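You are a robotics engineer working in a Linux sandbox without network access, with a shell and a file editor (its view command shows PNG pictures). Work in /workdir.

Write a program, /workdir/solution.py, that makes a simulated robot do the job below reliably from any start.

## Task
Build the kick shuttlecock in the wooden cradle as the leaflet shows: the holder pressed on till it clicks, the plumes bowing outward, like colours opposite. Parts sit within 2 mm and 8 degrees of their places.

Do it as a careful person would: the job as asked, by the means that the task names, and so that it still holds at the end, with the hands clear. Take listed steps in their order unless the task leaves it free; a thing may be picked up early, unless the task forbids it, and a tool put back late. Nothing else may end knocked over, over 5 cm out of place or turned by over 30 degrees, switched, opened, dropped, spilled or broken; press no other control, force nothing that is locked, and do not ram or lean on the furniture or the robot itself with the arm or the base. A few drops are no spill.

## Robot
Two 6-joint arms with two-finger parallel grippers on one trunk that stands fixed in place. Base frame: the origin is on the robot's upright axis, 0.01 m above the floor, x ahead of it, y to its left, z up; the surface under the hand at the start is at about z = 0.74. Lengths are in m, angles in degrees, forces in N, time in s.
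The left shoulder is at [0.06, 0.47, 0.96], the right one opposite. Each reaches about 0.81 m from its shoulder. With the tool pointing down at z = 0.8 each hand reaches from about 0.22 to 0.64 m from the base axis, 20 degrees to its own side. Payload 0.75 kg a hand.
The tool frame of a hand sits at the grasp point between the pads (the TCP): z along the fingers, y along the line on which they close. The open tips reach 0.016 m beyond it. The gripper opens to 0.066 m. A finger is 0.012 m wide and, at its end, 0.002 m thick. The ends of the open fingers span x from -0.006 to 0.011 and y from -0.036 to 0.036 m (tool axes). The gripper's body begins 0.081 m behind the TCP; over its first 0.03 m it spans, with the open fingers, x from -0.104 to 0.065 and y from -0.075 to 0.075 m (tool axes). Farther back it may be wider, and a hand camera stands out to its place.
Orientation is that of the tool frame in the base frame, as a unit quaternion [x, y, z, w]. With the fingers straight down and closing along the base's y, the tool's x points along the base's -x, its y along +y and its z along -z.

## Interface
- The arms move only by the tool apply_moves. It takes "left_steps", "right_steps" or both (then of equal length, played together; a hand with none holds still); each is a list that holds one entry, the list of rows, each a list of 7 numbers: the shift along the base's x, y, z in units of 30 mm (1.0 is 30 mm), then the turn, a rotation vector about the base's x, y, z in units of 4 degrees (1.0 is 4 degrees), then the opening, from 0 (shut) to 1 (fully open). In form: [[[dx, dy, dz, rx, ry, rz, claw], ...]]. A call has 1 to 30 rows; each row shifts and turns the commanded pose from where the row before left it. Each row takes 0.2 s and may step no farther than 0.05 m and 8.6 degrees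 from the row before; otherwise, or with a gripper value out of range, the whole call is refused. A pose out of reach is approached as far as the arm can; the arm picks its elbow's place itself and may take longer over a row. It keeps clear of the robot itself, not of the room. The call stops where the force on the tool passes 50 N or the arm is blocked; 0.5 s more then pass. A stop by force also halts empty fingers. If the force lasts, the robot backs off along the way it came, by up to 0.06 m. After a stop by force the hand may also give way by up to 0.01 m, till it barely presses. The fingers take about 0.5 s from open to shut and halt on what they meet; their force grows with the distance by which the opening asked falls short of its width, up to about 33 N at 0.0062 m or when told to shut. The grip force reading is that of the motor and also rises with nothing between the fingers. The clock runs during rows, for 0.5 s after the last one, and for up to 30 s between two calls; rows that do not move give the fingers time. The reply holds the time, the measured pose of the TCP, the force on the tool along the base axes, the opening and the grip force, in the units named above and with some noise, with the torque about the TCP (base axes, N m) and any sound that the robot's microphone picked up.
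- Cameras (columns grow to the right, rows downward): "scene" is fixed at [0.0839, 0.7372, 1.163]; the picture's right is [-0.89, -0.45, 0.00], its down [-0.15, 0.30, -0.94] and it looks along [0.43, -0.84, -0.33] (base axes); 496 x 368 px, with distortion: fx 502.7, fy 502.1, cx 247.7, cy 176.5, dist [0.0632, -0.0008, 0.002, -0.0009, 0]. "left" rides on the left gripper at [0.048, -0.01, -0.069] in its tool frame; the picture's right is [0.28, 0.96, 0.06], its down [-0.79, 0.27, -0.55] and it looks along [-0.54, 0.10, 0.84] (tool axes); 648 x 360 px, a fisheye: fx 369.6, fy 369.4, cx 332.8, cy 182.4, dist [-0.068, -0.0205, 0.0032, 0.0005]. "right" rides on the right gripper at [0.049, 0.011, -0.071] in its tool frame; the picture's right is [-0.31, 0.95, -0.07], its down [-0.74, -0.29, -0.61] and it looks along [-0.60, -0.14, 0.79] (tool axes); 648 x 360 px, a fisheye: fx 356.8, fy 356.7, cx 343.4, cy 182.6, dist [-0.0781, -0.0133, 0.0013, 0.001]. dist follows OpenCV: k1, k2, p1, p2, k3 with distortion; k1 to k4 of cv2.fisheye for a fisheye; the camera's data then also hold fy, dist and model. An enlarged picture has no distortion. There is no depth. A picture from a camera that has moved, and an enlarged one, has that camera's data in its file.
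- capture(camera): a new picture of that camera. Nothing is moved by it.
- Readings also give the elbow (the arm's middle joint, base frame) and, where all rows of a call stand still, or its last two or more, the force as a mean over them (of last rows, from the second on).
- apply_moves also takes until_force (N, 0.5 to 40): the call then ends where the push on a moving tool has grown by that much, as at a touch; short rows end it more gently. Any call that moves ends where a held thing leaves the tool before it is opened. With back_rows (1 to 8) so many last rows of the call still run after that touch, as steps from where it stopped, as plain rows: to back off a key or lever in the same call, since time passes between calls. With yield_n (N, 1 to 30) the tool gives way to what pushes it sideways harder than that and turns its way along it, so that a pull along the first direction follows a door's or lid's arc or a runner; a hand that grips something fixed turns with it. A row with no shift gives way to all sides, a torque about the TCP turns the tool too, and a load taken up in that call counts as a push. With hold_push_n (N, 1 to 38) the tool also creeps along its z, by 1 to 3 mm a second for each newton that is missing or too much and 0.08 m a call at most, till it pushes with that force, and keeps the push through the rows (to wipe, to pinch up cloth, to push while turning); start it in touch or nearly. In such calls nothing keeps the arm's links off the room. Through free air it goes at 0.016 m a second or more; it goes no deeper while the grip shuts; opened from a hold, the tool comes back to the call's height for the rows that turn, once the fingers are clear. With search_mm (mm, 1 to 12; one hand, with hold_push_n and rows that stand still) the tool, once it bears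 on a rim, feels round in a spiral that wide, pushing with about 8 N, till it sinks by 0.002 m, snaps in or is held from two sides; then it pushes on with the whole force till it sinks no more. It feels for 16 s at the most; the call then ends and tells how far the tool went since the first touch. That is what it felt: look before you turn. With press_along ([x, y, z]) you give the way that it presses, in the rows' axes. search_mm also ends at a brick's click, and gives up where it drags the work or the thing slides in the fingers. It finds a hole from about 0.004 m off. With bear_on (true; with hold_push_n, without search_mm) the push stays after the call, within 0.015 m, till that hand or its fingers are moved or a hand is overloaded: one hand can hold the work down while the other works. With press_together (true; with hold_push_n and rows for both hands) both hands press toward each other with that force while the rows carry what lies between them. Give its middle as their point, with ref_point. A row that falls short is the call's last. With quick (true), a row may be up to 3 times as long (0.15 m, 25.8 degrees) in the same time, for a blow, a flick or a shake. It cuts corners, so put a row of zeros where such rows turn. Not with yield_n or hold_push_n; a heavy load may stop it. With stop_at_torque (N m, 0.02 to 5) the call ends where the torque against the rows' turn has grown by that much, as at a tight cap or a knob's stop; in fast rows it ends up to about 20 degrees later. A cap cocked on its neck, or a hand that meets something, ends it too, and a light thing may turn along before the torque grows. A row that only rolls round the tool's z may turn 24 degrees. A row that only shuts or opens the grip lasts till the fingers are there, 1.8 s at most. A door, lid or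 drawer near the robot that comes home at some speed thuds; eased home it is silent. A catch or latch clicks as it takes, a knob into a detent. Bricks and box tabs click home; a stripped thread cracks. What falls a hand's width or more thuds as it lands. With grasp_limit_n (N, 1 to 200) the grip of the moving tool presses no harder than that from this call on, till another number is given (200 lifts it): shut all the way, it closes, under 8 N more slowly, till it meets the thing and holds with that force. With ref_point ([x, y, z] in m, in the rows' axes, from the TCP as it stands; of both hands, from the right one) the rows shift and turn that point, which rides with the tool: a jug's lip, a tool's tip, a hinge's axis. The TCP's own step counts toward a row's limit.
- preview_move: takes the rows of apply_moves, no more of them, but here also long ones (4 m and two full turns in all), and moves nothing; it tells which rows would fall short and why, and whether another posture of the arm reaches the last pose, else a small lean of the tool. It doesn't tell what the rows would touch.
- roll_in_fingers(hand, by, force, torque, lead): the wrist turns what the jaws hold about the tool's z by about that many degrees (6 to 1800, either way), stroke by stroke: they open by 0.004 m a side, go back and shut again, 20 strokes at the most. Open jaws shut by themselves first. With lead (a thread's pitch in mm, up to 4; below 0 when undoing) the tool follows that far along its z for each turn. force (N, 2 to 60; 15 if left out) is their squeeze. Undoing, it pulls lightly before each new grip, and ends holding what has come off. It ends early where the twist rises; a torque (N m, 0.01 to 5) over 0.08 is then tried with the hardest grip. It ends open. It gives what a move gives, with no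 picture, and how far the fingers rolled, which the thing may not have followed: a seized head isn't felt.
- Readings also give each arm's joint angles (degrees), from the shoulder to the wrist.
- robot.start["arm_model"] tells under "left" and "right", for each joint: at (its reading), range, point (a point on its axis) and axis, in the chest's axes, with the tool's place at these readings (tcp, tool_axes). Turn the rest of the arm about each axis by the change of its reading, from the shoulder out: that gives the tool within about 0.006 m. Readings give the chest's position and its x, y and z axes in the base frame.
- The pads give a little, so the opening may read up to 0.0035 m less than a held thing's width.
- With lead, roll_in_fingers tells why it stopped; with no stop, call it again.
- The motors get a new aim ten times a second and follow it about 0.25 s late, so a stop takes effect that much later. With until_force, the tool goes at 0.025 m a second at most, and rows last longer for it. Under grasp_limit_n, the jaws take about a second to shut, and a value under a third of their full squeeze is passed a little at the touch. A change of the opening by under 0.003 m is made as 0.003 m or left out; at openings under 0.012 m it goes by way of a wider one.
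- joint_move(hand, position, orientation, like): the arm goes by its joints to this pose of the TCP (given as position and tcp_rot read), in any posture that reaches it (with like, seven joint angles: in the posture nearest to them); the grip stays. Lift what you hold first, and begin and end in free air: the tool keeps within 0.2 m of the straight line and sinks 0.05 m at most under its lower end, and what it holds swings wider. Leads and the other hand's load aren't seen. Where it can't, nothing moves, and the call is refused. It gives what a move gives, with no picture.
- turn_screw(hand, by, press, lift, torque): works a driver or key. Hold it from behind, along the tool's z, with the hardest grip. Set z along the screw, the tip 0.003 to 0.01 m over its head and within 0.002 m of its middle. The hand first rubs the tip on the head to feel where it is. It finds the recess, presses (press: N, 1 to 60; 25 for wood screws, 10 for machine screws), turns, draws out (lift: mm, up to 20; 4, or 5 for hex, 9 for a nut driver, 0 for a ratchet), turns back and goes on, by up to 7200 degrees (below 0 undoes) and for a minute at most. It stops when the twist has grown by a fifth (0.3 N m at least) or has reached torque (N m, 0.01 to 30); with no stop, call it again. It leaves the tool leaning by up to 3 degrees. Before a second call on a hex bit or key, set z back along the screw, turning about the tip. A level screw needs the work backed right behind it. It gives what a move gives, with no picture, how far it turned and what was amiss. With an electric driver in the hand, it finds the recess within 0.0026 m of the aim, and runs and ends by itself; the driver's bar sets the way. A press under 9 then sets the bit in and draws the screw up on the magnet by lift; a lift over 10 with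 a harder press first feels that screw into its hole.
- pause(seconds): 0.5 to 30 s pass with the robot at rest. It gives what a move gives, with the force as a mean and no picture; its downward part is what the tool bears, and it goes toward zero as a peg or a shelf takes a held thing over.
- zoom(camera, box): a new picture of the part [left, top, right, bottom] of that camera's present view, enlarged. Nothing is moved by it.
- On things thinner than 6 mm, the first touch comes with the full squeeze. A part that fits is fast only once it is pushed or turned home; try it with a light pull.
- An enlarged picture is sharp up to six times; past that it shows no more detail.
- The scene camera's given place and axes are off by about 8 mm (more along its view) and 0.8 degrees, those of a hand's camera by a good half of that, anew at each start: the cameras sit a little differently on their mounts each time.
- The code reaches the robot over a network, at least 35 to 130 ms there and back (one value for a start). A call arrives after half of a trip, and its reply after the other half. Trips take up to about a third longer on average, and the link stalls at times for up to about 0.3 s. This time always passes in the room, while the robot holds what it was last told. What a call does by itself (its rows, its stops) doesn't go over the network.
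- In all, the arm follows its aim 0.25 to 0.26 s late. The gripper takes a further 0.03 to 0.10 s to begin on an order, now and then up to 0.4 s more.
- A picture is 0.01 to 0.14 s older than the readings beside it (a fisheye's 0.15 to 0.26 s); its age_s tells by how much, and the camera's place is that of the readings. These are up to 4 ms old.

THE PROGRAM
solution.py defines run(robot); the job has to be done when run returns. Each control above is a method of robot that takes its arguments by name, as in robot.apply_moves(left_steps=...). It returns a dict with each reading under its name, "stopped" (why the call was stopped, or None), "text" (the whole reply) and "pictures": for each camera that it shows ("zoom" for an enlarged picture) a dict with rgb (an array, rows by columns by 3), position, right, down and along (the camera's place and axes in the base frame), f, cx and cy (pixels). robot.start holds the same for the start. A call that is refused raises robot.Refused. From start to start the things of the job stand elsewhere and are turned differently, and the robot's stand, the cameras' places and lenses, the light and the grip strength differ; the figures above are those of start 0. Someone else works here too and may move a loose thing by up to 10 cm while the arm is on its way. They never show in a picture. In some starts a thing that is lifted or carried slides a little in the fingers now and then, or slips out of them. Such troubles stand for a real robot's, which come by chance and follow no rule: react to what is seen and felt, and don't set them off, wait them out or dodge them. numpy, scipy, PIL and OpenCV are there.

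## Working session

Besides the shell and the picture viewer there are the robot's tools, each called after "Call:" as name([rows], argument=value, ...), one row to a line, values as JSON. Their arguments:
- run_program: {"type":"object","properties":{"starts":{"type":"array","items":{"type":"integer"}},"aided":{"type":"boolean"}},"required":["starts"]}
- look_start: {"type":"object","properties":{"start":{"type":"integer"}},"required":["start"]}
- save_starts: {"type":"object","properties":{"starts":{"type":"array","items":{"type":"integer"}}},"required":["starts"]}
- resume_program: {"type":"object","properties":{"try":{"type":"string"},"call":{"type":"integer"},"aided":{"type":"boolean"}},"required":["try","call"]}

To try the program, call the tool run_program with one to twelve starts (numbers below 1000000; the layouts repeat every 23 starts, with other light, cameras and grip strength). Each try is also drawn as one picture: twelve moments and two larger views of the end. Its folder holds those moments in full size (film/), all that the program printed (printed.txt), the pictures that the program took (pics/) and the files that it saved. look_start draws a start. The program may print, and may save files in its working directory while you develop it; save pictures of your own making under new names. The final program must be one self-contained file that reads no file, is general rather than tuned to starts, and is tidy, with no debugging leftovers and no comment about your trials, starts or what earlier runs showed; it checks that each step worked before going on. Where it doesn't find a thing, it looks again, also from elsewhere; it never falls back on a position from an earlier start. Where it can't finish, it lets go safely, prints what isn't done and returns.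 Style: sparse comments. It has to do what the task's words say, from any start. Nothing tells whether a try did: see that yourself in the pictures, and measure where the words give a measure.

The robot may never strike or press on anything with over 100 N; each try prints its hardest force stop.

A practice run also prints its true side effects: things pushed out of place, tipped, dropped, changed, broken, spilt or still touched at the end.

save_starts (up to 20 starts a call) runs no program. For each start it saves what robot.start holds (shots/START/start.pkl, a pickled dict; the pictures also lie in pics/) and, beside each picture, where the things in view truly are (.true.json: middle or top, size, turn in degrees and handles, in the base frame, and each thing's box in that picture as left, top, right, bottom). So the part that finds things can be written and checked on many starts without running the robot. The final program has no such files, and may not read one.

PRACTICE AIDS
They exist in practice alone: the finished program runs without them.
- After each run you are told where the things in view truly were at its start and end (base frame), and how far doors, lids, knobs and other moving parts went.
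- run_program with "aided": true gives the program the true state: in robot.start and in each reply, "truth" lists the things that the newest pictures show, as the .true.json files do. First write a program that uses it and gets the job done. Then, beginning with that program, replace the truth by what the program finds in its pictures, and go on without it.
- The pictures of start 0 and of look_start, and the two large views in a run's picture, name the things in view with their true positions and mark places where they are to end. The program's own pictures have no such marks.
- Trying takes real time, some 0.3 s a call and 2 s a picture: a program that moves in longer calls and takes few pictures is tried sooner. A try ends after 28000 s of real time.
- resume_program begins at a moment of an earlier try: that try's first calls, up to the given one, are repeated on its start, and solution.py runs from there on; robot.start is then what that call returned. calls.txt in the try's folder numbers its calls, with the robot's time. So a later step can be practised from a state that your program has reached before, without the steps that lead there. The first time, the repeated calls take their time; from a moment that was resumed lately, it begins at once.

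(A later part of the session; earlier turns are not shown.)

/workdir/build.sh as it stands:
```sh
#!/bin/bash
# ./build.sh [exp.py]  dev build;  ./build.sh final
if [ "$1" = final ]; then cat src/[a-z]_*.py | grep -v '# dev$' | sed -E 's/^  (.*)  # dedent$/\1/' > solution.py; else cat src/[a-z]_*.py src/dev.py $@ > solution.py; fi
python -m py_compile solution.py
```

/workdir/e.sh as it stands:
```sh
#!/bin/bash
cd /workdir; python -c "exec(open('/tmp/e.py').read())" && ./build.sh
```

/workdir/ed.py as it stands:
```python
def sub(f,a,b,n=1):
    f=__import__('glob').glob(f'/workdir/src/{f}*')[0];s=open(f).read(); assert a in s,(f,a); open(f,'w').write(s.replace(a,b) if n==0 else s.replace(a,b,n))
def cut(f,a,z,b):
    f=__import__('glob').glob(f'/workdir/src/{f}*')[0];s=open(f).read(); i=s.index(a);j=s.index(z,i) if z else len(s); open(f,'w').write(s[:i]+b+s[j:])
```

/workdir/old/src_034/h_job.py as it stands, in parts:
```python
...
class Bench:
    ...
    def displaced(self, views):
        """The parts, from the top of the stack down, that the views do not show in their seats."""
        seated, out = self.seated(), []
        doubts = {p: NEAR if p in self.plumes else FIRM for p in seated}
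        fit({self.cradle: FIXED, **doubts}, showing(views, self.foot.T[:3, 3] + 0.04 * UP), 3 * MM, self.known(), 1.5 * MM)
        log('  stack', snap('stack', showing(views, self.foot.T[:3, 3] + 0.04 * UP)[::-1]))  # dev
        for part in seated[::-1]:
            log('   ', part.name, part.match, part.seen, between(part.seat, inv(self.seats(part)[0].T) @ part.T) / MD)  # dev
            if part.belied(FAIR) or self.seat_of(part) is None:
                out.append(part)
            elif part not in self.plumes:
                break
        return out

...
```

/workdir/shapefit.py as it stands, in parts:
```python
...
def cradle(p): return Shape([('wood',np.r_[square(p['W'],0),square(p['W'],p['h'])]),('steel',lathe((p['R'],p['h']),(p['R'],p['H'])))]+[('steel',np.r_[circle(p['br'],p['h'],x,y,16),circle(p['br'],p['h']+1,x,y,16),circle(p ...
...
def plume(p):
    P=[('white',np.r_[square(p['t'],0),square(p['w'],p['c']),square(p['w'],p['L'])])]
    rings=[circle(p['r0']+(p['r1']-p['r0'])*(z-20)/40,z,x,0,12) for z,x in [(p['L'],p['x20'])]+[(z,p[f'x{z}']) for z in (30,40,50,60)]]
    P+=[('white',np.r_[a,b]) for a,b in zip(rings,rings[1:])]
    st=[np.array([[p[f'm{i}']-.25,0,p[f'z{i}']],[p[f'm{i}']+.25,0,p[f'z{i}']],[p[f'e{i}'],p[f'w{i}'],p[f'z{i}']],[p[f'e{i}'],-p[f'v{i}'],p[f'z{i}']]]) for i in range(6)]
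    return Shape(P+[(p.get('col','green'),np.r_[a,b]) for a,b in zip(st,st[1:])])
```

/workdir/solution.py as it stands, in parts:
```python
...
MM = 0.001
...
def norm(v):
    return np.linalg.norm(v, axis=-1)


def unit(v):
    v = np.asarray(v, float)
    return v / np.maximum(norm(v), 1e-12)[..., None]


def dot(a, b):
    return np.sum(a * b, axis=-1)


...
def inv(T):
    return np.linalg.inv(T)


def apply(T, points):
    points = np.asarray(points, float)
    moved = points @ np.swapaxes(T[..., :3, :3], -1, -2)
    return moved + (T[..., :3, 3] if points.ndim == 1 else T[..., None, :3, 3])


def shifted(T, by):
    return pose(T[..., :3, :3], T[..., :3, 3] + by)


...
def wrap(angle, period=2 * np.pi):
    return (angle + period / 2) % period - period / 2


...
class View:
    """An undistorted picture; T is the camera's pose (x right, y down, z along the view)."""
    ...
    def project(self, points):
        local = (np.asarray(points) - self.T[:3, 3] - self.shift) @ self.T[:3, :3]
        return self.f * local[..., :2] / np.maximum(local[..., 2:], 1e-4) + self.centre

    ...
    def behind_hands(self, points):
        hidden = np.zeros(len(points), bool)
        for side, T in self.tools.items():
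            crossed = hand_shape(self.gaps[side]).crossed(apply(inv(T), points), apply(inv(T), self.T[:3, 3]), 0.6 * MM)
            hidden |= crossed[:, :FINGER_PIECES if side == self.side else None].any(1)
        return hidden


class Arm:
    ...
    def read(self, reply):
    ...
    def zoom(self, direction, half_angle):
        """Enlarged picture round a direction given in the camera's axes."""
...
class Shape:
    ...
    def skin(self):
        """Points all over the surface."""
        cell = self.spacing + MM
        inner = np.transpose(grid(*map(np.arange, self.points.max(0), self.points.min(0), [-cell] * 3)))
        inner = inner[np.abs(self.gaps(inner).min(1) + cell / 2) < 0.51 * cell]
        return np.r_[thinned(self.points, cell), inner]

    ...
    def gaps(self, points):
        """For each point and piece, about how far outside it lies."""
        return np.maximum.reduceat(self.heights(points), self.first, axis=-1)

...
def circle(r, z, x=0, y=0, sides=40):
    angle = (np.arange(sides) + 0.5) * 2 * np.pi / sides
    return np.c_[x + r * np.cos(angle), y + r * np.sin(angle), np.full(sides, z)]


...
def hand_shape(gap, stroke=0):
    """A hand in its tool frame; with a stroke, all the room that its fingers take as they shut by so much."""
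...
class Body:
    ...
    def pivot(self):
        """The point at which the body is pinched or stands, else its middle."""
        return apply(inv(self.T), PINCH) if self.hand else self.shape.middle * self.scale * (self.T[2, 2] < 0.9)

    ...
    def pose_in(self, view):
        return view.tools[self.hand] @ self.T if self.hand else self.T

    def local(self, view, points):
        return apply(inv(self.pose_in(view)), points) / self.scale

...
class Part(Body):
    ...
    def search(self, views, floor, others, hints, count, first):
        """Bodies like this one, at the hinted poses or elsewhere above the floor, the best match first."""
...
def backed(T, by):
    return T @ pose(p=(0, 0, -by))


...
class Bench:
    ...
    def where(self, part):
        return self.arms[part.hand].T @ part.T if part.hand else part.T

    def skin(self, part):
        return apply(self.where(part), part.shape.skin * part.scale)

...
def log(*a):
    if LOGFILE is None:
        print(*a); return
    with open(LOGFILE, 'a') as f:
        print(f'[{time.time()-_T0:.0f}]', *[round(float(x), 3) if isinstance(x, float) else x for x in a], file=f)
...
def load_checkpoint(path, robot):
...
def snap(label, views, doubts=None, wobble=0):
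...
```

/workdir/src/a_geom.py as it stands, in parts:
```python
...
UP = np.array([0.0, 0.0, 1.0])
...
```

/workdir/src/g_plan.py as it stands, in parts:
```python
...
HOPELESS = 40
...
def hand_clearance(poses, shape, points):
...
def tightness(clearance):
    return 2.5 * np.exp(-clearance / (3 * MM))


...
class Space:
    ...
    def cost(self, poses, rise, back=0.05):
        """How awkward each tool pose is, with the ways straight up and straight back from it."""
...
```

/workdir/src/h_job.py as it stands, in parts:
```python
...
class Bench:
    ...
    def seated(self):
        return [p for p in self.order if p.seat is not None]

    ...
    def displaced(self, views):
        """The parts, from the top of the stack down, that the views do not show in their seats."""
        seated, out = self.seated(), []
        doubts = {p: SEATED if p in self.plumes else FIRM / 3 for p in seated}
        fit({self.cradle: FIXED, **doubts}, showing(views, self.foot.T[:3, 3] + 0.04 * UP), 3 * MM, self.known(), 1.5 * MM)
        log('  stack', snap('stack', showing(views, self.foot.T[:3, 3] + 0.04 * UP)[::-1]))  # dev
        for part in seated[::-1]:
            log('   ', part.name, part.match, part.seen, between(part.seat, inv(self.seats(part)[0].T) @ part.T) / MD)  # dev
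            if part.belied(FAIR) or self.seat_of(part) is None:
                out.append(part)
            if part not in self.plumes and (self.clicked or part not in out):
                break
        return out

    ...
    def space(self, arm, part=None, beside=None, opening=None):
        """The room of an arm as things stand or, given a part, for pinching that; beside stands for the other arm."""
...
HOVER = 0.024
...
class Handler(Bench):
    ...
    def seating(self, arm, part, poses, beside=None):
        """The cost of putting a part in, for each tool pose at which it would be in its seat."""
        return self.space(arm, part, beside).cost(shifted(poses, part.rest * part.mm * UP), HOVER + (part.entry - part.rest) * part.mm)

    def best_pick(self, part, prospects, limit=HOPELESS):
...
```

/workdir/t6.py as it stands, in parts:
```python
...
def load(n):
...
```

View /tmp/v.png

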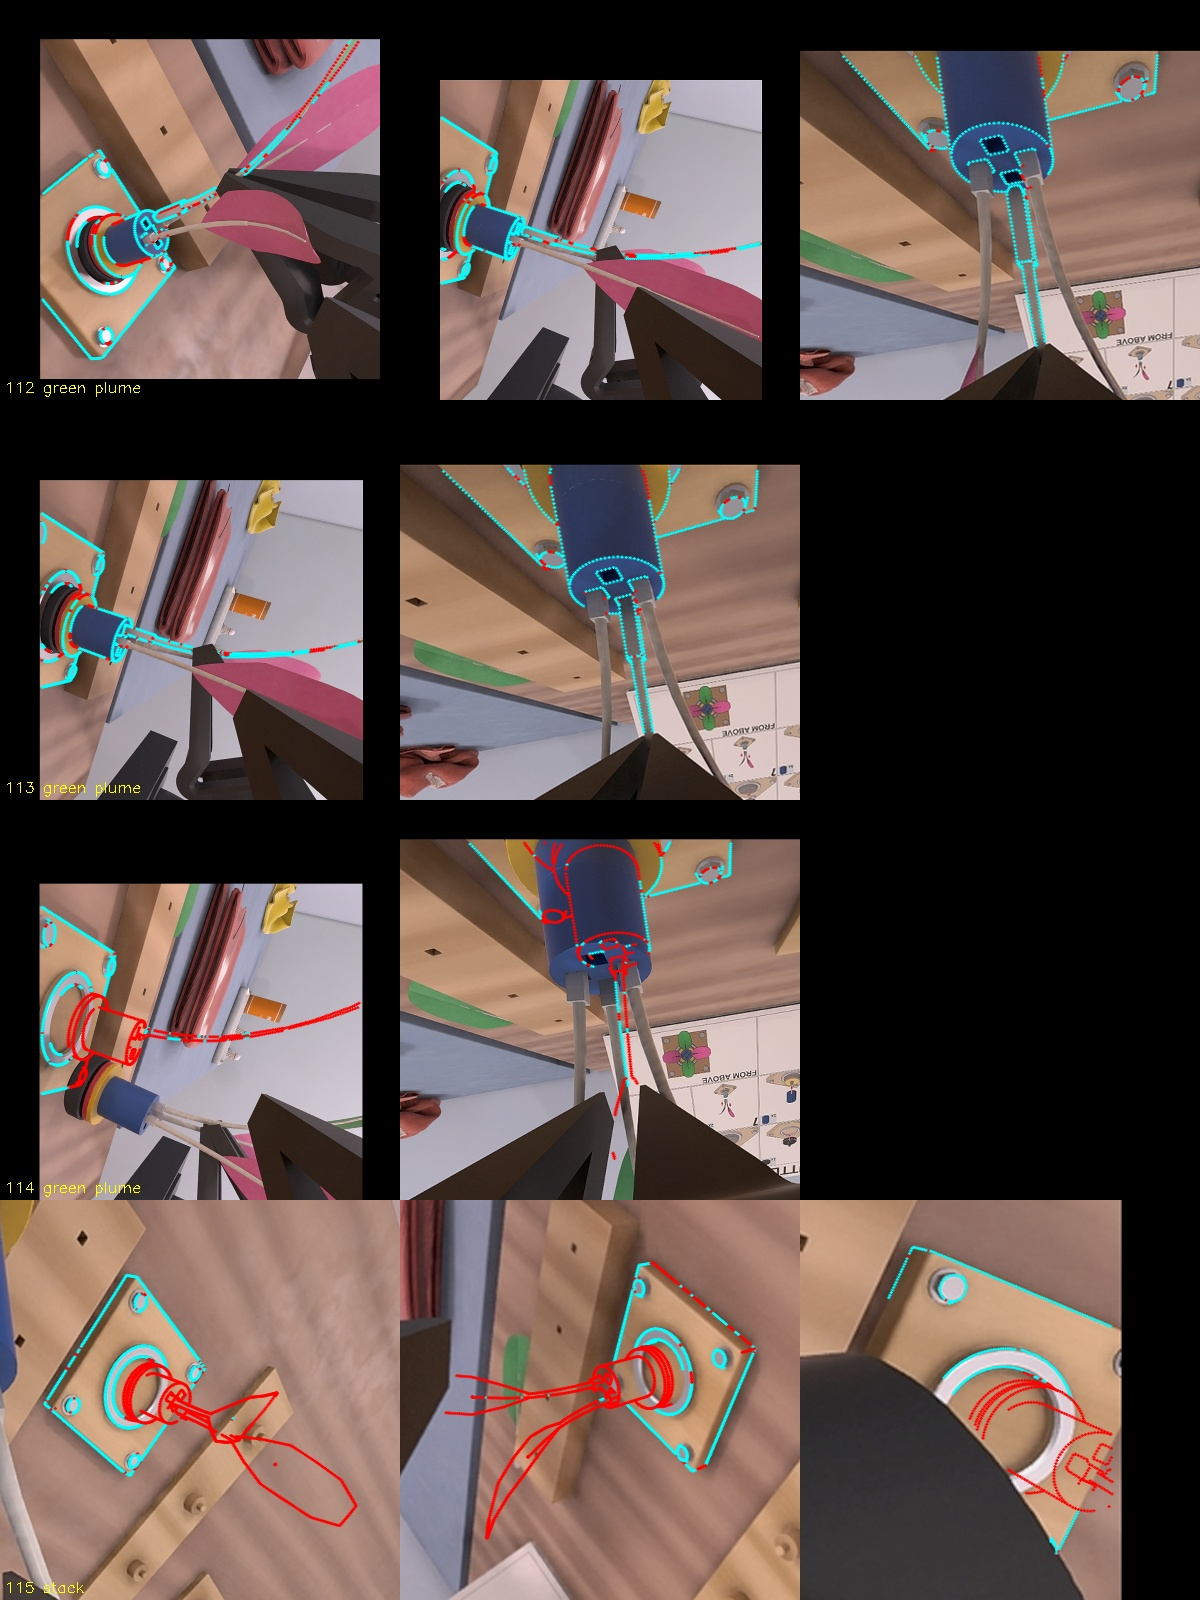

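```bash
cd /workdir && grep -n "class Plume" -A95 src/e_find.py && grep -n "^STROKE\|^FIRM\|^HELD\|^SEATED\|^NEAR\|^FIXED\|^SURE\|^GOOD" src/*.py && sed -n 60,95p src/c_shape.py
```

```text
214:class Plume(Part):
215-    """Pinched by its plug, its shaft or the faces of its vane."""
216-    width, grips, skews = 2.8, (11, 29, 44, 52, 93, 107, 120), (0, 15, -15, 30, -30, 45, -45)
217-    entry = 14
218-
219-    def __init__(self, vane):
220-        super().__init__(vane + ' plume', plume_shape(vane), 'white', 25, (0, 0))
221-        self.vane = vane
222-
223-    @property
224-    def sockets(self):
225-        return pose(SOCKETS[:, :3, :3], (SOCKETS[:, :3, 3] - self.entry * UP) * self.mm)
226-
227-    def axis_at(self, height):
228-        slope = np.arctan((spine(height + 4) - spine(height - 4)) / 8)
229-        return pose(rot([0, slope, 0]), np.array([spine(height), 0, height]) * self.mm)
230-
231-    def awkwardness(self, height, yaw, lean):
232-        on_shaft = abs(height - 29) / 100 + (height > 50) + np.exp((abs(np.cos(lean)) - 0.75) / 0.1) + 2.5 * (yaw - self.settled(yaw)) ** 2
233-        on_vane = height / 80 + 11 * np.cos(yaw) ** 2
234-        return np.where(height < 58, on_shaft, on_vane)
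235-
236-    def settled(self, yaw):
237-        return yaw - wrap(yaw, np.pi / 2)
238-
239-    def fills(self, gap):
240-        return super().fills(gap) or self.pivot[2] > 55 * self.mm
241-
242-    def outcomes(self):
243-        return pose(rot(np.radians([(0, 4, 0), (3, 4, 0), (-3, 4, 0), (0, 0, 0)])))
244-
245-    def patterns(self, x, y):
246-        for angle in np.arange(0, 180, 10) * DEG:
247-            along, across = abs(x * np.cos(angle) + y * np.sin(angle)), abs(y * np.cos(angle) - x * np.sin(angle))
248-            yield (along < 22 * MM) & (across < 1.3 * MM), (along < 22 * MM) & (abs(across - 6 * MM) < 2 * MM)
249-
250-    def promise(self, views, places):
251-        """How much of the vane's colour lies at the right distance from each place."""
252-        round_it = np.concatenate([circle(r, z, sides=120) for r in (65, 80) for z in range(-16, 21, 4)]) * MM
253-        return np.clip([evidence(views, self.vane, place + round_it).max() for place in places], 0.02, 0.4)
254-
255-    def guesses(self, views, place, floor, fallen):
256-        """The pose that puts shaft and vane on their colours, by a random search."""
257-        rng = np.random.default_rng(0)
258-        shaft = np.array([(spine(z), 0, z) for z in (2, 8, 15, 25, 35, 45, 54, 62)]) * MM * self.scale
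259-        vane = np.array([(spine(z), y, z) for z, w in ((72, 4), (88, 9), (108, 9), (120, 4)) for y in (-w, w)])
260-        vane = vane * MM * self.scale
261-        R = Rotation.from_euler('ZYZ', rng.uniform((0, 50, 0), (360, 120, 360), (20000, 3)), degrees=True).as_matrix()
262-        places = place + rng.normal(0, MM, (20000, 3)) + R[:, :, 2] * rng.normal(0, 8 * MM, (20000, 1))
263-        for blur in np.repeat([0.008, 0.005, 0.002], 3):
264-            T = self.marked_at(R, places)
265-            score = np.sqrt(evidence(views, 'white', apply(T, shaft), blur)).mean(1) ** 3
266-            score *= 0.02 + np.sqrt(evidence(views, self.vane, apply(T, vane), blur)).mean(1)
267-            best = np.repeat(np.argsort(-score)[:100], 20)
268-            R = R[best] @ rot(rng.normal(0, [5 * blur, 5 * blur, 50 * blur], (2000, 3)))
269-            places = places[best] + rng.normal(0, 0.15 * blur, (2000, 3)) + R[:, :, 2] * rng.normal(0, 2 * MM, (2000, 1))
270-        return T[best[:1]]
src/e_find.py:9:FIXED, FIRM, NEAR, HELD = doubt(0.01, 0.01), doubt(0.5, 1), doubt(1.5, 1.5), doubt(2, 6)
src/e_find.py:10:SEATED, LEVEL, LOOSE = doubt((0.7, 0.7, 2), 3), doubt(10, (0.3, 0.3, 20)), doubt(10, 20)
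src/e_find.py:13:STROKE = 0.01
    angle = (np.arange(sides) + 0.5) * 2 * np.pi / sides
    return np.c_[x + r * np.cos(angle), y + r * np.sin(angle), np.full(sides, z)]


def square(width, z, x=0, y=0):
    return circle(width / np.sqrt(2), z, x, y, 4)


def lathe(*profile):
    return np.concatenate([circle(r, z) for r, z in profile])


def box(xs, ys, zs):
    return np.transpose(grid(xs, ys, zs)).astype(float)


def spine(z):
    """How far the plume bows out along its x at this height."""
    return np.interp(z, [20, 30, 40, 50, 58, 70, 85, 100, 114.6, 126.2], [0, 0.25, 1.2, 2.7, 4.4, 8.5, 14.6, 22.4, 31.8, 43])


def plume_shape(colour):
    shaft = [circle(1.78 - 0.0135 * z, z, spine(z), 0, 12) for z in (20, 30, 40, 50, 58, 70, 85)]
    vane = [[(spine(z) + x, y, z) for x, y in ((-0.3, 0), (0.3, 0), (0, -half), (0, half))]
            for z, half in ((57.5, 1.8), (70, 7.6), (85, 13), (100, 13), (114.6, 12.5), (126.2, 6.8))]
    return Shape([('white', np.r_[square(2.4, 0), square(4.2, 2), square(4.2, 20)])]
                 + [('white', np.r_[a, b]) for a, b in zip(shaft, shaft[1:])]
                 + [(colour, np.r_[a, b]) for a, b in zip(vane, vane[1:])])


def disc_shape(colour, radius, height):
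    return Shape([(colour, lathe((radius, 0), (radius, height)))],
                 [(colour, circle(4, height), 1), (colour, circle(4, 0), -1)], round=True)


@lru_cache(64)
```

```bash
cd /workdir && cat > t97.py <<'EOF'
import re, glob, sys, types, solution as S
from solution import *
S.LOGFILE='/dev/null'
rows=[]
for d in sorted(sum((glob.glob(f'runs/{r}_start*') for r in sys.argv[1:]), [])):
    try: L=open(d+'/log.txt').read().split('\n')
    except FileNotFoundError: continue
    ck=None; last=None; planned=None
    for i,l in enumerate(L):
        m=re.search(r'CHECKPOINT (\d+) held (\w+) plume',l)
        if m: ck=m.group(1); last=None; alt=[x for x in L[:i] if 'direct or taken' in x][-1].split()[-1]
        m=re.search(r'insert \w+ plume \w+ ([\d.]+)',l)
        if m: planned=float(m.group(1))
        m=re.search(r'refit \w+ plume.*#(\d+)',l)
        if m and ck:
            s=pickle.load(open(f'{d}/s{int(m.group(1)):03d}.pkl','rb'))
            if any(p['hand'] for p in s['parts']): last=s
            elif last:
                job=load_checkpoint(f'{d}/ck{ck}.pkl', types.SimpleNamespace())
                for p,x in zip(job.parts,last['parts']): p.__dict__.update(x)
                part=[p for p in job.parts if p.hand][0]; arm=job.arms[part.hand]; arm.q=last['views'][-1]['joints'][arm.side]
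                base,seats=job.seats(part); seat=seats[norm((base.T@seats)[:,:3,3]-job.where(part)[:3,3]).argmin()]
                T=shifted(arm.T, apply(base.T,seat[:3,3])-job.where(part)[:3,3])
                oth=[p for p in job.plumes if p.seat is not None]
                if oth:
                    pts=np.concatenate([job.skin(p) for p in oth]); h=hand_shape(part.opening)
                    c=[h.gaps(apply(inv(backed(T,b*MM)),pts)).min()/MM for b in (0,15,30,45)]
                    rows.append((min(c), d[5:], part.name, planned, alt, np.array(c), round(part.pivot[2]/MM), (inv(part.T))[:3,2].round(2), 'TROUBLE' in L[i+1]+L[i+2], m.group(1)))
                last=None; ck=None
rows.sort(key=lambda r:r[0])
print(len(rows), np.percentile([r[0] for r in rows],[5,10,25,50,75]))
for r in rows[:24]: print(*r[1:])
print(np.sort([r[3] for r in rows])[::-1][:20])
EOF
OMP_NUM_THREADS=1 python t97.py 041 045 050 051 052 053 063
```

```text
201 [ 5.68  6.97 12.39 19.15 27.47]
063_start104 green plume 5.849338048605876 5.423 [-1.74  4.66 11.06 17.47] 50 [ 0.84  0.03 -0.55] True 114
053_start69 pink plume 0.6912485774074615 4.088 [ 1.99  8.85 17.21 24.73] 42 [-0.05  0.87 -0.49] False 111
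052_start55 green plume 1.0856366554669297 5.658 [ 2.14 12.68 17.61 20.51] 118 [-0.13  0.98 -0.13] False 121
052_start90 pink plume 1.4341539192244763 4.467 [ 2.91  9.72 19.78 29.87] 28 [-0.08  0.92 -0.37] False 81
051_start79 pink plume 2.182345677528336 6.357 [ 3.14  9.55 18.33 28.3 ] 29 [-0.04  0.86 -0.52] False 95
045_start32 green plume 1.242898096174911 5.664 [ 3.39 12.95 19.97 22.87] 117 [-0.13  0.98 -0.14] False 105
045_start32 pink plume 0.6174529245253029 4.104 [ 4.02 10.6  18.7  26.59] 42 [-0.04  0.87 -0.49] False 83
053_start256 green plume 1.6240784652510636 5.836 [ 4.64 13.87 21.2  24.09] 121 [-0.11  0.99 -0.09] False 119
052_start54 green plume 0.8249746721016123 4.867 [ 5.19 11.5  16.8  22.09] 121 [-0.12 -0.98 -0.16] False 98
051_start82 green plume 1.3294780351885818 4.874 [ 5.52 14.1  17.   19.89] 102 [-0.29 -0.88 -0.39] False 121
045_start28 pink plume 0.5388295974720047 3.935 [ 5.68 13.03 21.85 29.88] 46 [-0.1   0.87 -0.49] False 189
051_start82 pink plume 0.5354114814043311 4.044 [ 5.96 13.69 22.88 30.43] 44 [-0.09  0.87 -0.48] False 108
041_start41 green plume 1.1111075491634146 4.423 [ 5.98 14.18 17.08 19.97] 100 [-0.28 -0.89 -0.36] False 96
052_start58 pink plume 0.37603988141783307 3.882 [ 6.13 18.38 30.43 43.72] 30 [-0.89  0.03 -0.46] False 89
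045_start24 green plume 0.2437673029315599 4.497 [ 6.16 12.11 17.41 22.7 ] 91 [-0.39  0.58 -0.71] False 113
050_start56 pink plume 0.8638300701161232 3.831 [ 6.2  14.02 24.29 32.06] 45 [-0.05 -0.94 -0.33] False 93
053_start105 green plume 0.724595554920939 4.863 [ 6.22 14.03 16.92 19.82] 102 [-0.3  -0.86 -0.41] False 108
063_start101 pink plume 2.421169739167777 5.401 [ 6.41 13.04 21.82 29.88] 44 [-0.09 -0.88 -0.47] False 97
053_start74 green plume 1.6071581294136195 4.948 [ 6.54 17.3  22.68 25.57] 125 [-0.16 -0.98 -0.15] False 94
063_start93 pink plume 0.3885221159555496 3.896 [ 6.55 13.53 21.65 29.27] 44 [-0.1   0.77 -0.63] False 96
063_start92 pink plume 0.4350644664244562 3.923 [ 6.97 14.59 23.14 30.65] 42 [-0.12  0.78 -0.61] False 88
050_start56 green plume 0.42508258141955374 4.739 [ 7.01 12.86 18.15 23.44] 110 [-0.26 -0.88 -0.4 ] False 117
050_start59 green plume 0.8553230982064901 4.917 [ 7.15 13.86 16.76 19.65] 101 [-0.3  -0.86 -0.41] False 106
053_start74 pink plume 0.3923855574769686 3.851 [ 7.44 15.2  24.14 31.84] 49 [-0.09  0.87 -0.49] False 83
[5.85 3.89 3.25 2.42 2.32 2.3  2.23 2.18 2.18 2.02 1.81 1.71 1.62 1.61 1.52 1.43 1.4  1.33 1.24 1.24]
```

```bash
cd /workdir && cat > /tmp/e.py <<'EOF'
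from ed import *
sub('h_', """        return self.space(arm, part, beside).cost(shifted(poses, part.rest * part.mm * UP), HOVER + (part.entry - part.rest) * part.mm)
""", """        cost = self.space(arm, part, beside).cost(shifted(poses, part.rest * part.mm * UP), HOVER + (part.entry - part.rest) * part.mm)
        # Fingers that open against another plume can catch on it and carry the shuttlecock off.
        for plume in (p for p in self.seated() if p in self.plumes):
            able = cost < HOPELESS
            cost[able] += 2 * tightness(hand_clearance(poses[able], hand_shape(part.opening), self.skin(plume)))
        return cost
""")
sub('h_', """        for part in seated[::-1]:
""", """        for part in seated[self.order.index(self.holder) if self.clicked else 0:][::-1]:
""")
sub('h_', """            if part not in self.plumes and (self.clicked or part not in out):
                break
""", """            elif part not in self.plumes:
                break
""")
EOF
./e.sh; cd runs/063_start104 && python - <<'EOF'
import cv2, numpy as np, glob, pickle
ims=[cv2.imread(f's{n}.jpg') for n in (117,122)]
cv2.imwrite('/tmp/v.png', np.hstack(ims))
EOF
cd /workdir; sed -n 100,131p runs/063_start104/log.txt | cut -c1-190
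```

```text
[631]   hold 37.4 [-0.7   0.34  0.21 -0.17 -0.25  0.14] pinch [0.44 0.1  2.2 ]
[641]   refit yellow disc 0.712 269 0 [] [ 0.   0.  -0.  -0.7 -0.6  0.4] #41
[641]   hold 37.4 [-0.77  0.28  0.33 -0.2  -0.3   0.17] pinch [0.33 0.02 2.25]
[641]   room 14.747
[641]   direct or taken 0.282 4.667
[641] CHECKPOINT 227 held yellow disc
[682]   refit yellow disc 0.337 248 20 [0.67 0.71] [-0.8  0.3  0.3  1.8  1.3  0.3] #42
[682] TROUBLE the yellow disc is not where it was expected build>mount>insert>new_view>measure
[688]   refit yellow disc 0.522 141 1 [] [ 0.  0. -0.] #43
[688]   hold 37.4 [ 1.98  1.98 -2.    0.01  0.52 -0.01] pinch [-0.16 -0.37  2.54]
[694]   refit yellow disc 0.621 265 18 [] [-0.   0.  -0.   2.2  0.2  4.9] #44
[694]   hold 37.4 [ 1.99  2.04 -2.   -0.09  0.55  0.07] pinch [-0.11 -0.4   2.55]
[695]   direct [1.81 0.12]
[695]   room 15.186
[695]   direct or taken 0.284 4.658
[695] CHECKPOINT 240 held yellow disc
[749]   refit yellow disc 0.415 198 20 [0.64 0.79] [-1.1  1.5  0.6  0.6  0.8  0. ] #45
[749]     off [ 0.67 -1.28 33.56  0.16  0.27  0.04] [0.8 0.  1.2] [ 0.34 -1.17  2.67]
[749] insert yellow disc right 0.28427015423970414 [ 55.65  40.84  82.75 -51.02  58.51 105.93] [  45.85   43.89   97.73  131.19   36.43 -150.27]
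[768]   refit yellow disc 0.424 194 20 [0.62 0.73] [-1.3  1.5  0.8  0.5 -0.4  0.4] #46
[768]     off [-1.52  2.09 21.52 -0.05  0.49 -0.03] [-1.7 -3.7  1.6] [0.72 0.32 1.54]
[793]   refit yellow disc 0.398 230 20 [0.6  0.74] [-1.   1.2  0.7 -0.3 -0.7  0.7 -0.3 -1.7  0.1] #47
[793] TROUBLE the yellow disc is not where it was expected build>mount>insert>new_view>measure
[806]   refit yellow disc 0.549 144 1 [] [-0. -0.  0.] #48
[806]   hold 37.4 [ 0.2   1.6   0.   -0.05  0.03  0.05] pinch [-2.68 -2.65  2.31]
[807]   path left 21 -0.0 [20. 20.]
[825]   refit yellow disc 0.602 248 24 [] [ 0.  -0.  -0.   0.3  0.3 -0.7] #49
[825]   hold 37.4 [ 0.66  1.76 -0.85  0.11  0.22 -0.1 ] pinch [-2.07 -1.95  1.99]
[827]   direct [1.81 0.11]
[827]   room 14.322
[827]   direct or taken 0.554 4.666
[827] CHECKPOINT 261 held yellow disc
```

View /tmp/v.png

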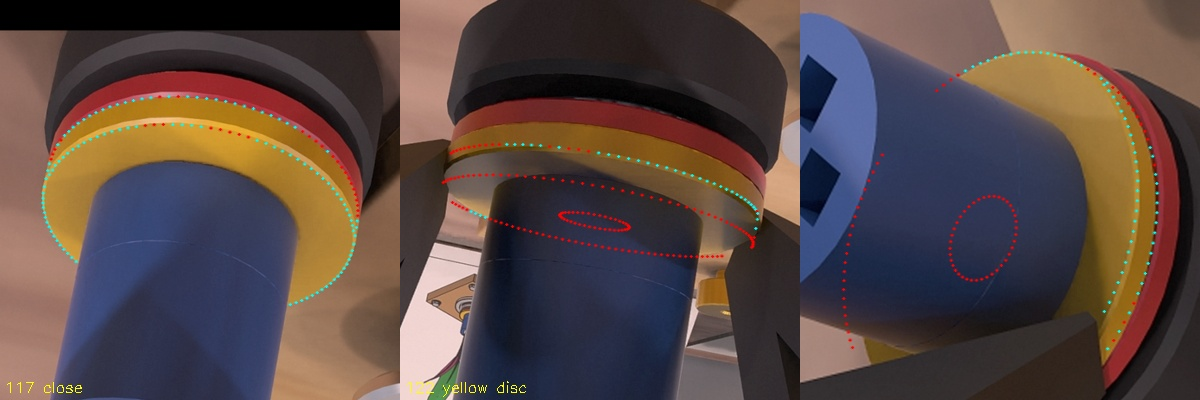

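```bash
cd /workdir/runs/063_start104 && python - <<'EOF'
import cv2, numpy as np, glob, pickle
ims=[cv2.imread(f's{n:03d}.jpg') for n in (42,45,47)]
W=max(i.shape[1] for i in ims)
cv2.imwrite('/tmp/v.png', np.vstack([np.pad(i,((0,0),(0,W-i.shape[1]),(0,0))) for i in ims]))
EOF
head -12 log.txt | cut -c1-200; sed -n 132,146p log.txt | cut -c1-160; cd /workdir; cat src/d_fit.py
```

```text
[128] left [-1.11 -0.05  0.23  2.58  0.38 -0.81  0.17  2.3  -0.38 -0.21 -0.1   0.11 -2.6   1.53 -2.11 -0.32  0.8   0.01] [240. 208. 205.]
[128] right [-0.92  0.09 -0.38  4.16 -0.64 -2.04 -0.17 -2.3   0.38  0.25  0.1  -0.09 -6.36  0.53  3.1  -0.12  0.31 -0.08] [215. 191. 187.]
[128] calib 450 0.627 [0.32 0.44 0.28 0.45 0.36 0.57]
[151] cradle [0.78 0.18]
[166] rubber foot [0.83]
[189] feather holder [0.83]
[203] red disc [0.85 0.21]
[219] yellow disc [0.88]
[242] pink plume [0.76 0.73]
[264] green plume [0.85 0.84]
[277] steel washer [0.87 0.83 0.83 0.28 0.21]
[325] CHECKPOINT 54 survey 1 of 26 views
[876]   refit yellow disc 0.44 251 20 [0.68 0.73] [-0.4 -0.1  0.1 -0.8  0.5  0.1] #50
[876]     off [-4.65 -3.54 33.35  3.16  4.29 -0.06] [ 0.1 -0.2  1.8] [ 0.92 -5.41  4.6 ]
[876] insert yellow disc right 0.5544422834709534 [  26.24   50.91   64.73   39.11   79.52 -113.98] [ 64.08  49.04  62.42 -35.21  33.72  93.89]
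[901]   refit yellow disc 0.602 259 20 [0.7  0.72] [-0.3 -0.2  0.  -1.6  0.7 -0.1] #51
[901]     off [ 4.69  0.42 21.65 -0.27 -0.83 -0.1 ] [-4.9 -2.7  1. ] [-0.01 -1.6   2.45]
[902]   path left 14 -0.0 [19.03 20.  ]
[932]   refit yellow disc 0.563 362 20 [0.68 0.72] [-0.3 -0.2  0.  -0.5  0.7 -0.1  1.5  1.5 -1.2] #52
[932]     off [ 6.25  0.76 20.57 -0.07 -2.01 -0.1 ] [-4.9 -2.7  1. ] [-0.91  0.28  3.82]
[951]   refit yellow disc 0.67 351 3 [0.68 0.67] [-0.3 -0.2  0.1 -0.5  0.4 -0.5 -1.1  0.7 -0.2] #53
[951]     off [-1.32  0.58 14.93 -0.32  1.27  0.88] [-1.   0.2  0.4] [-0.15 -1.11  2.53]
[961]   refit yellow disc 0.637 352 13 [0.7  0.68] [-0.3 -0.2  0.1 -0.5  0.4 -0.5  0.8  1.4 -0.9] #54
[961]     off [ 0.58 -0.08 13.53 -0.42  0.73  0.79] [-4.7 -1.7  0.8] [-0.36 -0.35  3.14]
[971]   refit yellow disc 0.762 220 0 [0.69 0.68] [-0.5  0.3 -0.4 -0.3  0.5 -0.3] #55
[971]     off [-0.3  -0.25 -0.16  0.43  0.24  0.  ]
[971] CHECKPOINT 294 done yellow disc


# ---------------------------------------------------------------- fitting shapes to pictures

# So many neighbouring points of an outline share their error.
ALIKE = 8
# Ranges of hue, saturation and value, with the leaflet's paper as white.
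COLOURS = {
    'pink': ((320, 352), (0.38, 2), (0.3, 9)),
    'green': ((92, 146), (0.3, 2), (0.2, 9)),
    'red': ((351, 369), (0.55, 2), (0.3, 9)),
    'yellow': ((44, 58), (0.57, 2), (0.45, 9)),
    'blue': ((214, 246), (0.42, 2), (0.12, 9)),
    'black': (None, (-1, 0.3), (-1, 0.36)),
    'white': (None, (-1, 0.17), (0.5, 9)),
    'steel': (None, (-1, 0.19), (0.45, 9)),
    'wood': ((28, 46), (0.28, 0.7), (0.2, 9)),
}


def likeness(colour, rgb, shade=0.0):
    """How well pixels go with a colour; shade is what they count if only shadow or glare explains them."""
    h, s, v = np.moveaxis(cv2.cvtColor(np.float32(rgb), cv2.COLOR_RGB2HSV), -1, 0)
    hue, saturation, value = COLOURS[colour]

    def within(x, limits, soft):
        return np.clip(1 + np.minimum(x - limits[0], limits[1] - x) / soft, 0, 1)

    lit, shaded = within(v, value, 0.1), within(2.5 * v, value, 0.15)
    like = np.maximum(within(s, saturation, 0.13) * lit, shade * within(s, saturation, 0.28) * np.maximum(lit, shaded))
    if hue:
        middle = (hue[0] + hue[1]) / 2
        like *= within(middle + wrap(h - middle, 360), hue, 4 + (hue[1] - hue[0]) / 5)
    return like


class Body:
    """A shape at a pose T, given in the base frame or, while it is held, in that hand's tool frame."""
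    squash = match = seen = 0.0

    def __init__(self, shape, T=None, scale=1.0, hand=None):
        self.shape, self.T, self.scale, self.hand = shape, T, scale, hand

    @property
    def pivot(self):
        """The point at which the body is pinched or stands, else its middle."""
        return apply(inv(self.T), PINCH) if self.hand else self.shape.middle * self.scale * (self.T[2, 2] < 0.9)

    @property
    def merit(self):
        return self.match * self.seen / (self.seen + 30)

    @property
    def support(self):
        """Of two poses that match about equally, this is greater for the one that explains more edges."""
        return (self.match - FAIR) * self.seen

    def belied(self, least):
        """Whether the last fit speaks against this pose, which it cannot if it saw little of the body."""
        return self.match < least * self.seen / (self.seen + 30)

    def pose_in(self, view):
        return view.tools[self.hand] @ self.T if self.hand else self.T

    def local(self, view, points):
        return apply(inv(self.pose_in(view)), points) / self.scale

    def shows(self, colour, point):
        gaps = self.shape.gaps(apply(inv(self.T), point) / self.scale)
        return np.any((gaps < 4 * MM) & (self.shape.paint == colour))


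class Outline:
    """The edges of a body that one view shows, with the picture's likeliest edges near each."""

    def __init__(self, body, view, others, reach):
        self.body, self.view, self.squash = body, view, body.squash if body.hand else 0
        shape, T, eye = body.shape, body.pose_in(view), view.T[:3, 3]
        own_eye = body.local(view, eye)
        facing = dot(shape.normals, unit(own_eye - shape.points))
        rim = (facing[0] * facing[1] < 0) | ((shape.owner < 0) & (facing[0] > 0.15))
        crease = (facing.min(0) > 0.1) & (dot(*shape.normals) < 0.5)
        i = np.flatnonzero(rim | crease)
        world = apply(T, body.scale * shape.points[i])
        uv = view.project(world)
        seen = np.all((uv > 4) & (uv < view.size - 5), axis=1)
        i, world = i[seen], world[seen]
        lifted = shape.points[i] + (shape.owner[i] < 0)[:, None] * shape.normals[0, i] * 0.1 * MM
        hidden = shape.crossed(lifted, own_eye, 0.03 * MM) & (shape.owner[i, None] != np.arange(len(shape.first)))
        hidden = hidden.any(1) | view.behind_hands(world)
        for other in others:
            if other is not body:
                hidden |= other.shape.crossed(other.local(view, world), other.local(view, eye), -0.1 * MM).any(1)
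        self.i, world = i[~hidden], world[~hidden]
        self.rim = rim[self.i]
        if not len(world):
            return
        self.uv = view.project(world)
        along = view.project(world + shape.steps[self.i] @ T[:3, :3].T) - self.uv
        outward = view.project(world + MM * shape.out[self.i] @ T[:3, :3].T) - self.uv
        self.normal = unit(along[:, ::-1] * [1, -1])
        self.normal *= np.where(dot(self.normal, outward) < 0, -1, 1)[:, None]
        breadth = np.clip(3 * facing[:, self.i].max(0) + 5 * (1 + dot(*shape.normals[:, self.i])), 0, 1)
        self.weight = np.minimum(norm(along) / 4, 1) * np.where(self.rim, 1, 0.5) * breadth ** 2
        self.distance = norm(world - eye).mean()
        self.zoom = view.f / self.distance
        self.find_edges(max((reach + self.squash) * self.zoom, 3))

    def find_edges(self, span):
        step = max(span / 20, 1)
        n = int(span / step) + 4
        line = np.float32(self.uv[:, None] + (step * np.arange(-n, n + 1))[:, None] * self.normal[:, None])
        rgb = cv2.remap(self.view.image, line, None, cv2.INTER_LINEAR, borderMode=cv2.BORDER_REPLICATE)
        colours, like = self.body.shape.colour[self.i], np.zeros(rgb.shape[:2])
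        for colour in set(colours):
            like[colours == colour] = likeness(colour, rgb[colours == colour], 0.5)

        def at(array, shift):
            return array[:, 3 + shift:2 * n - 2 + shift]

        before, here, after = (norm(at(rgb, k + 1) - at(rgb, k - 1)) for k in (-1, 0, 1))
        contrast = norm(at(rgb, 2) - at(rgb, -2)) / (0.1 + norm(at(rgb, 0)))
        inside, outside = np.maximum(at(like, -1), at(like, -2)), np.minimum(at(like, 2), at(like, 3))
        score = inside * (1 - 0.6 * outside) * np.clip((contrast - 0.03) / 0.2, 0, 1)
        score *= (here >= before) & (here > after)
        place = step * (np.arange(3 - n, n - 2) + (after - before) / np.maximum(2 * (2 * here - before - after), 1e-6))
        best = np.argsort(-score, axis=1)[:, :4]
        self.score = np.take_along_axis(score, best, 1)
        self.place = np.take_along_axis(place, best, 1) * (self.score > 0)

    def variance(self, width):
        return ((width + self.squash) * self.zoom) ** 2 + 0.8 ** 2

    def pull(self, width):
        """Per edge point: where it is, how far off the picture's edge lies in pixels, and the trust in that."""
        world = apply(self.body.pose_in(self.view), self.body.scale * self.body.shape.points[self.i])
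        miss = self.place - dot(self.view.project(world) - self.uv, self.normal)[:, None]
        trust = self.score * np.exp(-0.5 * miss ** 2 / self.variance(width))
        total = trust.sum(1)
        return world, dot(trust, miss) / (total + 1e-9), total / (total + 0.1) * self.weight


def fit(doubts, views, reach, others=(), wobble=0.4 * MM):
    """Moves bodies onto their edges in the views and notes how much of each is seen, and what share of that matches.

    doubts gives for each body the spread of its shift, its turn about its pivot and its scale; each view may be off by wobble.
    """
    bodies = list(doubts)
    first, pivots = [(b.T, b.scale) for b in bodies], {b: pose(p=b.pivot) for b in bodies}
    for view in views:
        view.shift = np.zeros(3)
    n, spread = 7 * len(bodies), np.r_[np.ravel([doubts[b] for b in bodies]), np.repeat(wobble * np.ones(len(views)), 3)]
    while True:
        outlines = [Outline(b, v, {*bodies, *others}, reach) for b in bodies for v in views]
        outlines = [o for o in outlines if len(o.i) > 3]
        for width in reach * np.geomspace(0.6, 0.15, 7):
            off = [np.r_[between(T @ pivots[b], b.T @ pivots[b]), b.scale - scale] for b, (T, scale) in zip(bodies, first)]
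            H, g = np.diag(spread ** -2), -np.concatenate(off + [v.shift for v in views]) / spread ** 2
            for o in outlines:
                world, miss, trust = o.pull(width)
                T, camera = o.body.pose_in(o.view), o.view.T
                local = apply(inv(camera), world)
                slope = np.c_[o.normal, -dot(o.normal, local[:, :2]) / local[:, 2]] * o.view.f / local[:, 2:]
                carrier = T[:3, :3] @ o.body.T[:3, :3].T
                slope, lever = slope @ camera[:3, :3].T @ carrier, (world - T[:3, 3]) @ carrier
                turning = np.cross(lever - o.body.T[:3, :3] @ pivots[o.body][:3, 3], slope)
                J = np.c_[slope, turning, dot(slope, lever) / o.body.scale, -slope @ carrier.T]
                k = np.r_[7 * bodies.index(o.body) + np.arange(7), n + 3 * views.index(o.view) + np.arange(3)]
                trust = trust / o.variance(width) / ALIKE
                H[np.ix_(k, k)] += J.T @ (J * trust[:, None])
                g[k] += J.T @ (trust * miss)
            change = np.linalg.solve(H, g)
            for body, step in zip(bodies, change[:n].reshape(-1, 7)):
                body.T, body.scale = nudged(body.T @ pivots[body], step[:6]) @ inv(pivots[body]), body.scale + step[6]
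            for view, step in zip(views, change[n:].reshape(-1, 3)):
                view.shift = view.shift + step
        if reach < 0.9 * MM:
            break
        reach = max(reach / 2, 0.8 * MM)
    fit.outlines, fit.cov = outlines, inv(H)  # dev
    for body, (T, _) in zip(bodies, first):
        if body.shape.round:
            body.T = body.T @ turn('z', between(inv(T) @ body.T, pose())[5])
        body.match, body.seen = match([o for o in outlines if o.body is body])


def match(outlines):
    """The matching share of some outlines, as a geometric mean over their colours, and their length."""
    if not outlines:
        return 0.0, 0.0
    colour = np.concatenate([o.body.shape.colour[o.i] for o in outlines])
    trust = np.concatenate([o.pull(0.2 * MM)[2] * o.rim for o in outlines])
    weight = np.concatenate([o.weight * o.rim for o in outlines])
    good, length = np.transpose([(trust[colour == c].sum(), weight[colour == c].sum()) for c in set(colour)])
    return float(np.exp(np.average(np.log((good + 1) / (length + 5)), weights=np.clip(length, 1, 60)))), float(length.sum())
```

View /tmp/v.png

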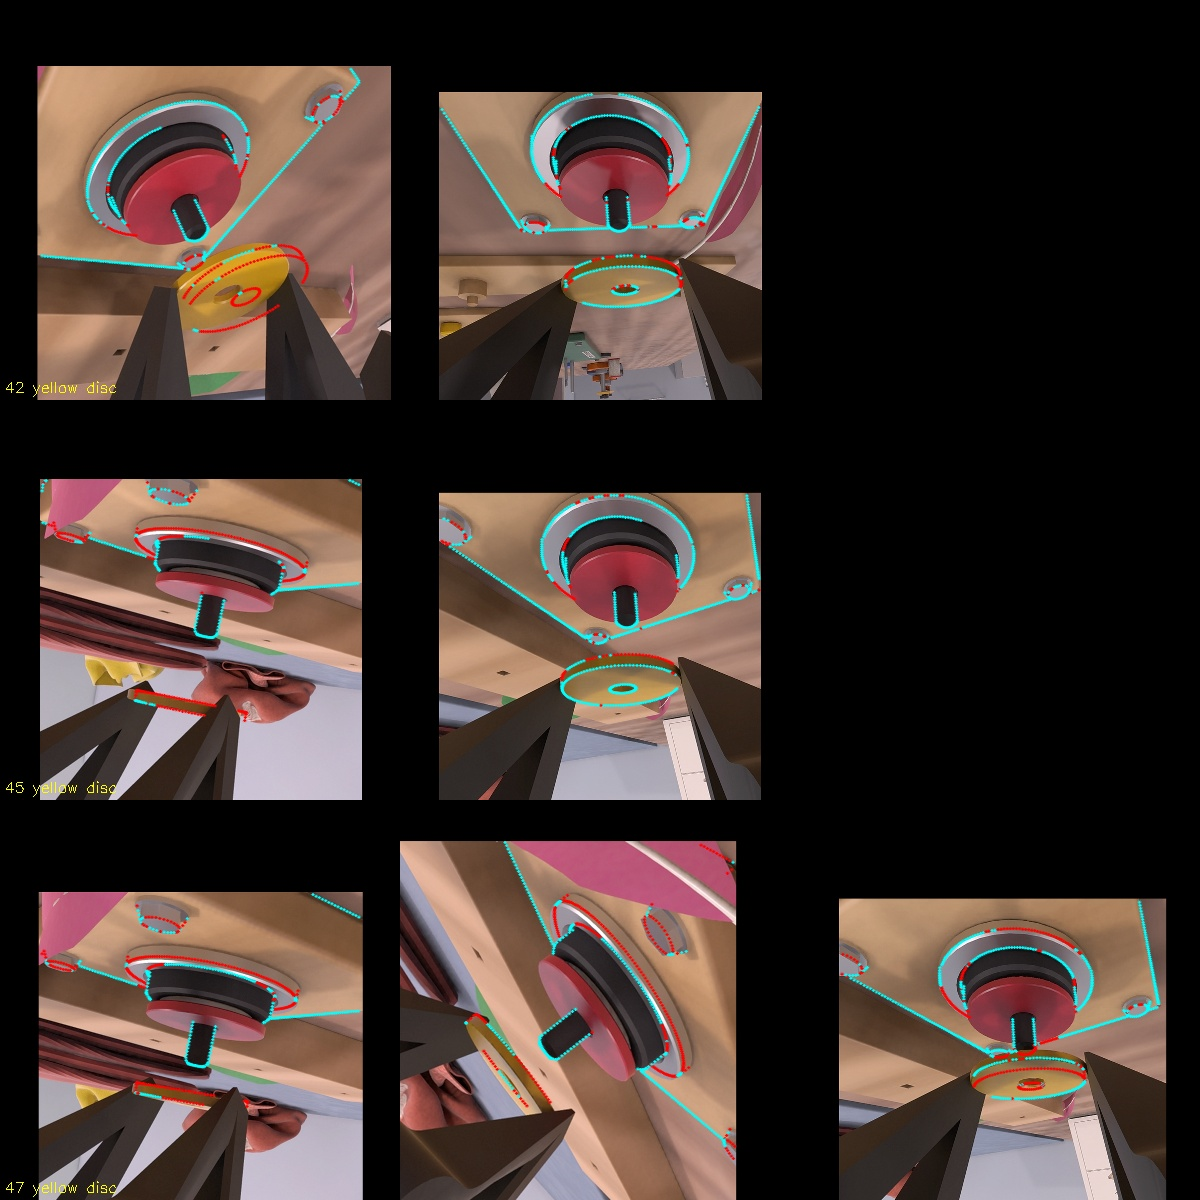

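```bash
cd /workdir && cat > rp2.py <<'EOF'
import re, glob, sys, types, solution as S
from solution import *
S.LOGFILE='/dev/null'
def moments(d, pattern):
    """(job, views, log line, state) for each logged fit that matches."""
    L=open(d+'/log.txt').read().split('\n'); pics=sorted(glob.glob(d+'/pics/*zoom.png'), key=lambda f:int(f.split('/')[-1].split('_')[0]))
    job=None
    for i,l in enumerate(L):
        m=re.search(r'CHECKPOINT (\d+)',l)
        if m: job=load_checkpoint(f'{d}/ck{m.group(1)}.pkl', types.SimpleNamespace())
        m=re.search(pattern+r'.*#(\d+)',l)
        if m:
            s=pickle.load(open(f'{d}/s{int(m.groups()[-1]):03d}.pkl','rb'))
            for p,x in zip(job.parts,s['parts']): p.__dict__.update(x)
            views=[]
            for x in s['views']:
                v=View.__new__(View); v.__dict__.update(x); v.rgb=cv2.imread(pics[v.number])[...,::-1].copy(); assert tuple(v.size)==v.rgb.shape[1::-1]; views.append(v)
            for a in job.arms.values(): a.q=views[-1].joints[a.side]; a.gap=views[-1].gaps[a.side]
            S.snap.job=job
            yield job,views,l,s
EOF
cat > t98.py <<'EOF'
from rp2 import *
for d in sorted(glob.glob('runs/063_start*')):
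    out={}
    for name,pat in (('yellow','(close|refit) yellow disc'),('red','(close|refit) red disc')):
      top=[];rim=[];wood=[]
      for job,views,l,s in moments(d,pat):
        p=getattr(job,name)
        for v in views:
            T=p.pose_in(v); eye=p.local(v,v.T[:3,3])
            hsv=cv2.cvtColor(v.image,cv2.COLOR_RGB2HSV)
            for store,pts in ((top,circle(11,3)*MM),(rim,circle(17.65,1.5)*MM)):
                if store is rim: pts=pts[dot(unit(pts*[1,1,0]),unit(eye-pts))>0.6]
                elif unit(eye)[2]<0.25: continue
                if not len(pts): continue
                w=apply(T,pts*p.scale); uv=v.project(w); ok=np.all((uv>2)&(uv<v.size-3),1)&~v.behind_hands(w)
                if ok.sum()>2: x=hsv[uv[ok,1].astype(int),uv[ok,0].astype(int)]; x[:,0]=wrap(x[:,0],360); store.append(np.median(x,0))
            w=apply(job.cradle.T,circle(35,12)*MM); uv=v.project(w); ok=np.all((uv>2)&(uv<v.size-3),1)&~v.behind_hands(w)
            if ok.sum()>8: wood.append(np.median(hsv[uv[ok,1].astype(int),uv[ok,0].astype(int)],0))
      f=lambda a:(np.percentile(np.array(a)[:,0],[15,85]).round(0),np.median(a,0)[1:])
      print(d[-3:],name,'top',*f(top),'rim',*f(rim),*(('wood',*f(wood)) if name=='yellow' else ()))
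EOF
OMP_NUM_THREADS=1 python t98.py
```

```text
100 yellow top [48. 50.] [0.81 0.82] rim [45. 49.] [0.94 0.72] wood [35. 36.] [0.4 0.8]
100 red top [-9.  6.] [0.52 0.53] rim [10. 11.] [0.87 0.51]
101 yellow top [43. 46.] [0.62 0.75] rim [43. 45.] [0.92 0.7 ] wood [33. 34.] [0.33 0.76]
101 red top [-9. -2.] [0.41 0.7 ] rim [4. 6.] [0.82 0.61]
104 yellow top [40. 45.] [0.61 0.76] rim [37. 43.] [0.86 0.53] wood [34. 35.] [0.39 0.67]
104 red top [-10.  -9.] [0.6  0.62] rim [-3. -2.] [0.77 0.56]
125 yellow top [51. 52.] [0.71 0.65] rim [48. 52.] [0.86 0.59] wood [40. 41.] [0.32 0.65]
125 red top [6. 8.] [0.67 0.6 ] rim [12. 13.] [0.85 0.5 ]
148 yellow top [48. 50.] [0.65 0.62] rim [47. 48.] [0.83 0.56] wood [36. 38.] [0.3  0.63]
148 red top [-0.  4.] [0.59 0.57] rim [ 9. 11.] [0.81 0.48]
t92 yellow top [48. 50.] [0.73 0.85] rim [46. 48.] [0.97 0.63] wood [34. 35.] [0.37 0.65]
t92 red top [2. 4.] [0.69 0.53] rim [ 6. 13.] [0.88 0.44]
t93 yellow top [48. 50.] [0.75 0.73] rim [46. 50.] [0.96 0.68] wood [39. 40.] [0.4  0.76]
t93 red top [3. 5.] [0.61 0.73] rim [11. 12.] [0.89 0.48]
t94 yellow top [43. 46.] [0.68 0.76] rim [43. 44.] [0.87 0.63] wood [33. 34.] [0.31 0.71]
t94 red top [-7. -5.] [0.56 0.65] rim [2. 3.] [0.75 0.54]
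t98 yellow top [49. 50.] [0.91 0.65] rim [47. 48.] [0.98 0.74] wood [36. 37.] [0.39 0.62]
t98 red top [0. 1.] [0.69 0.69] rim [ 6. 10.] [0.86 0.44]
t99 yellow top [44. 45.] [0.63 0.69] rim [42. 43.] [0.88 0.6 ] wood [29. 31.] [0.33 0.7 ]
t99 red top [-6. -4.] [0.63 0.64] rim [-2.  3.] [0.75 0.46]
```

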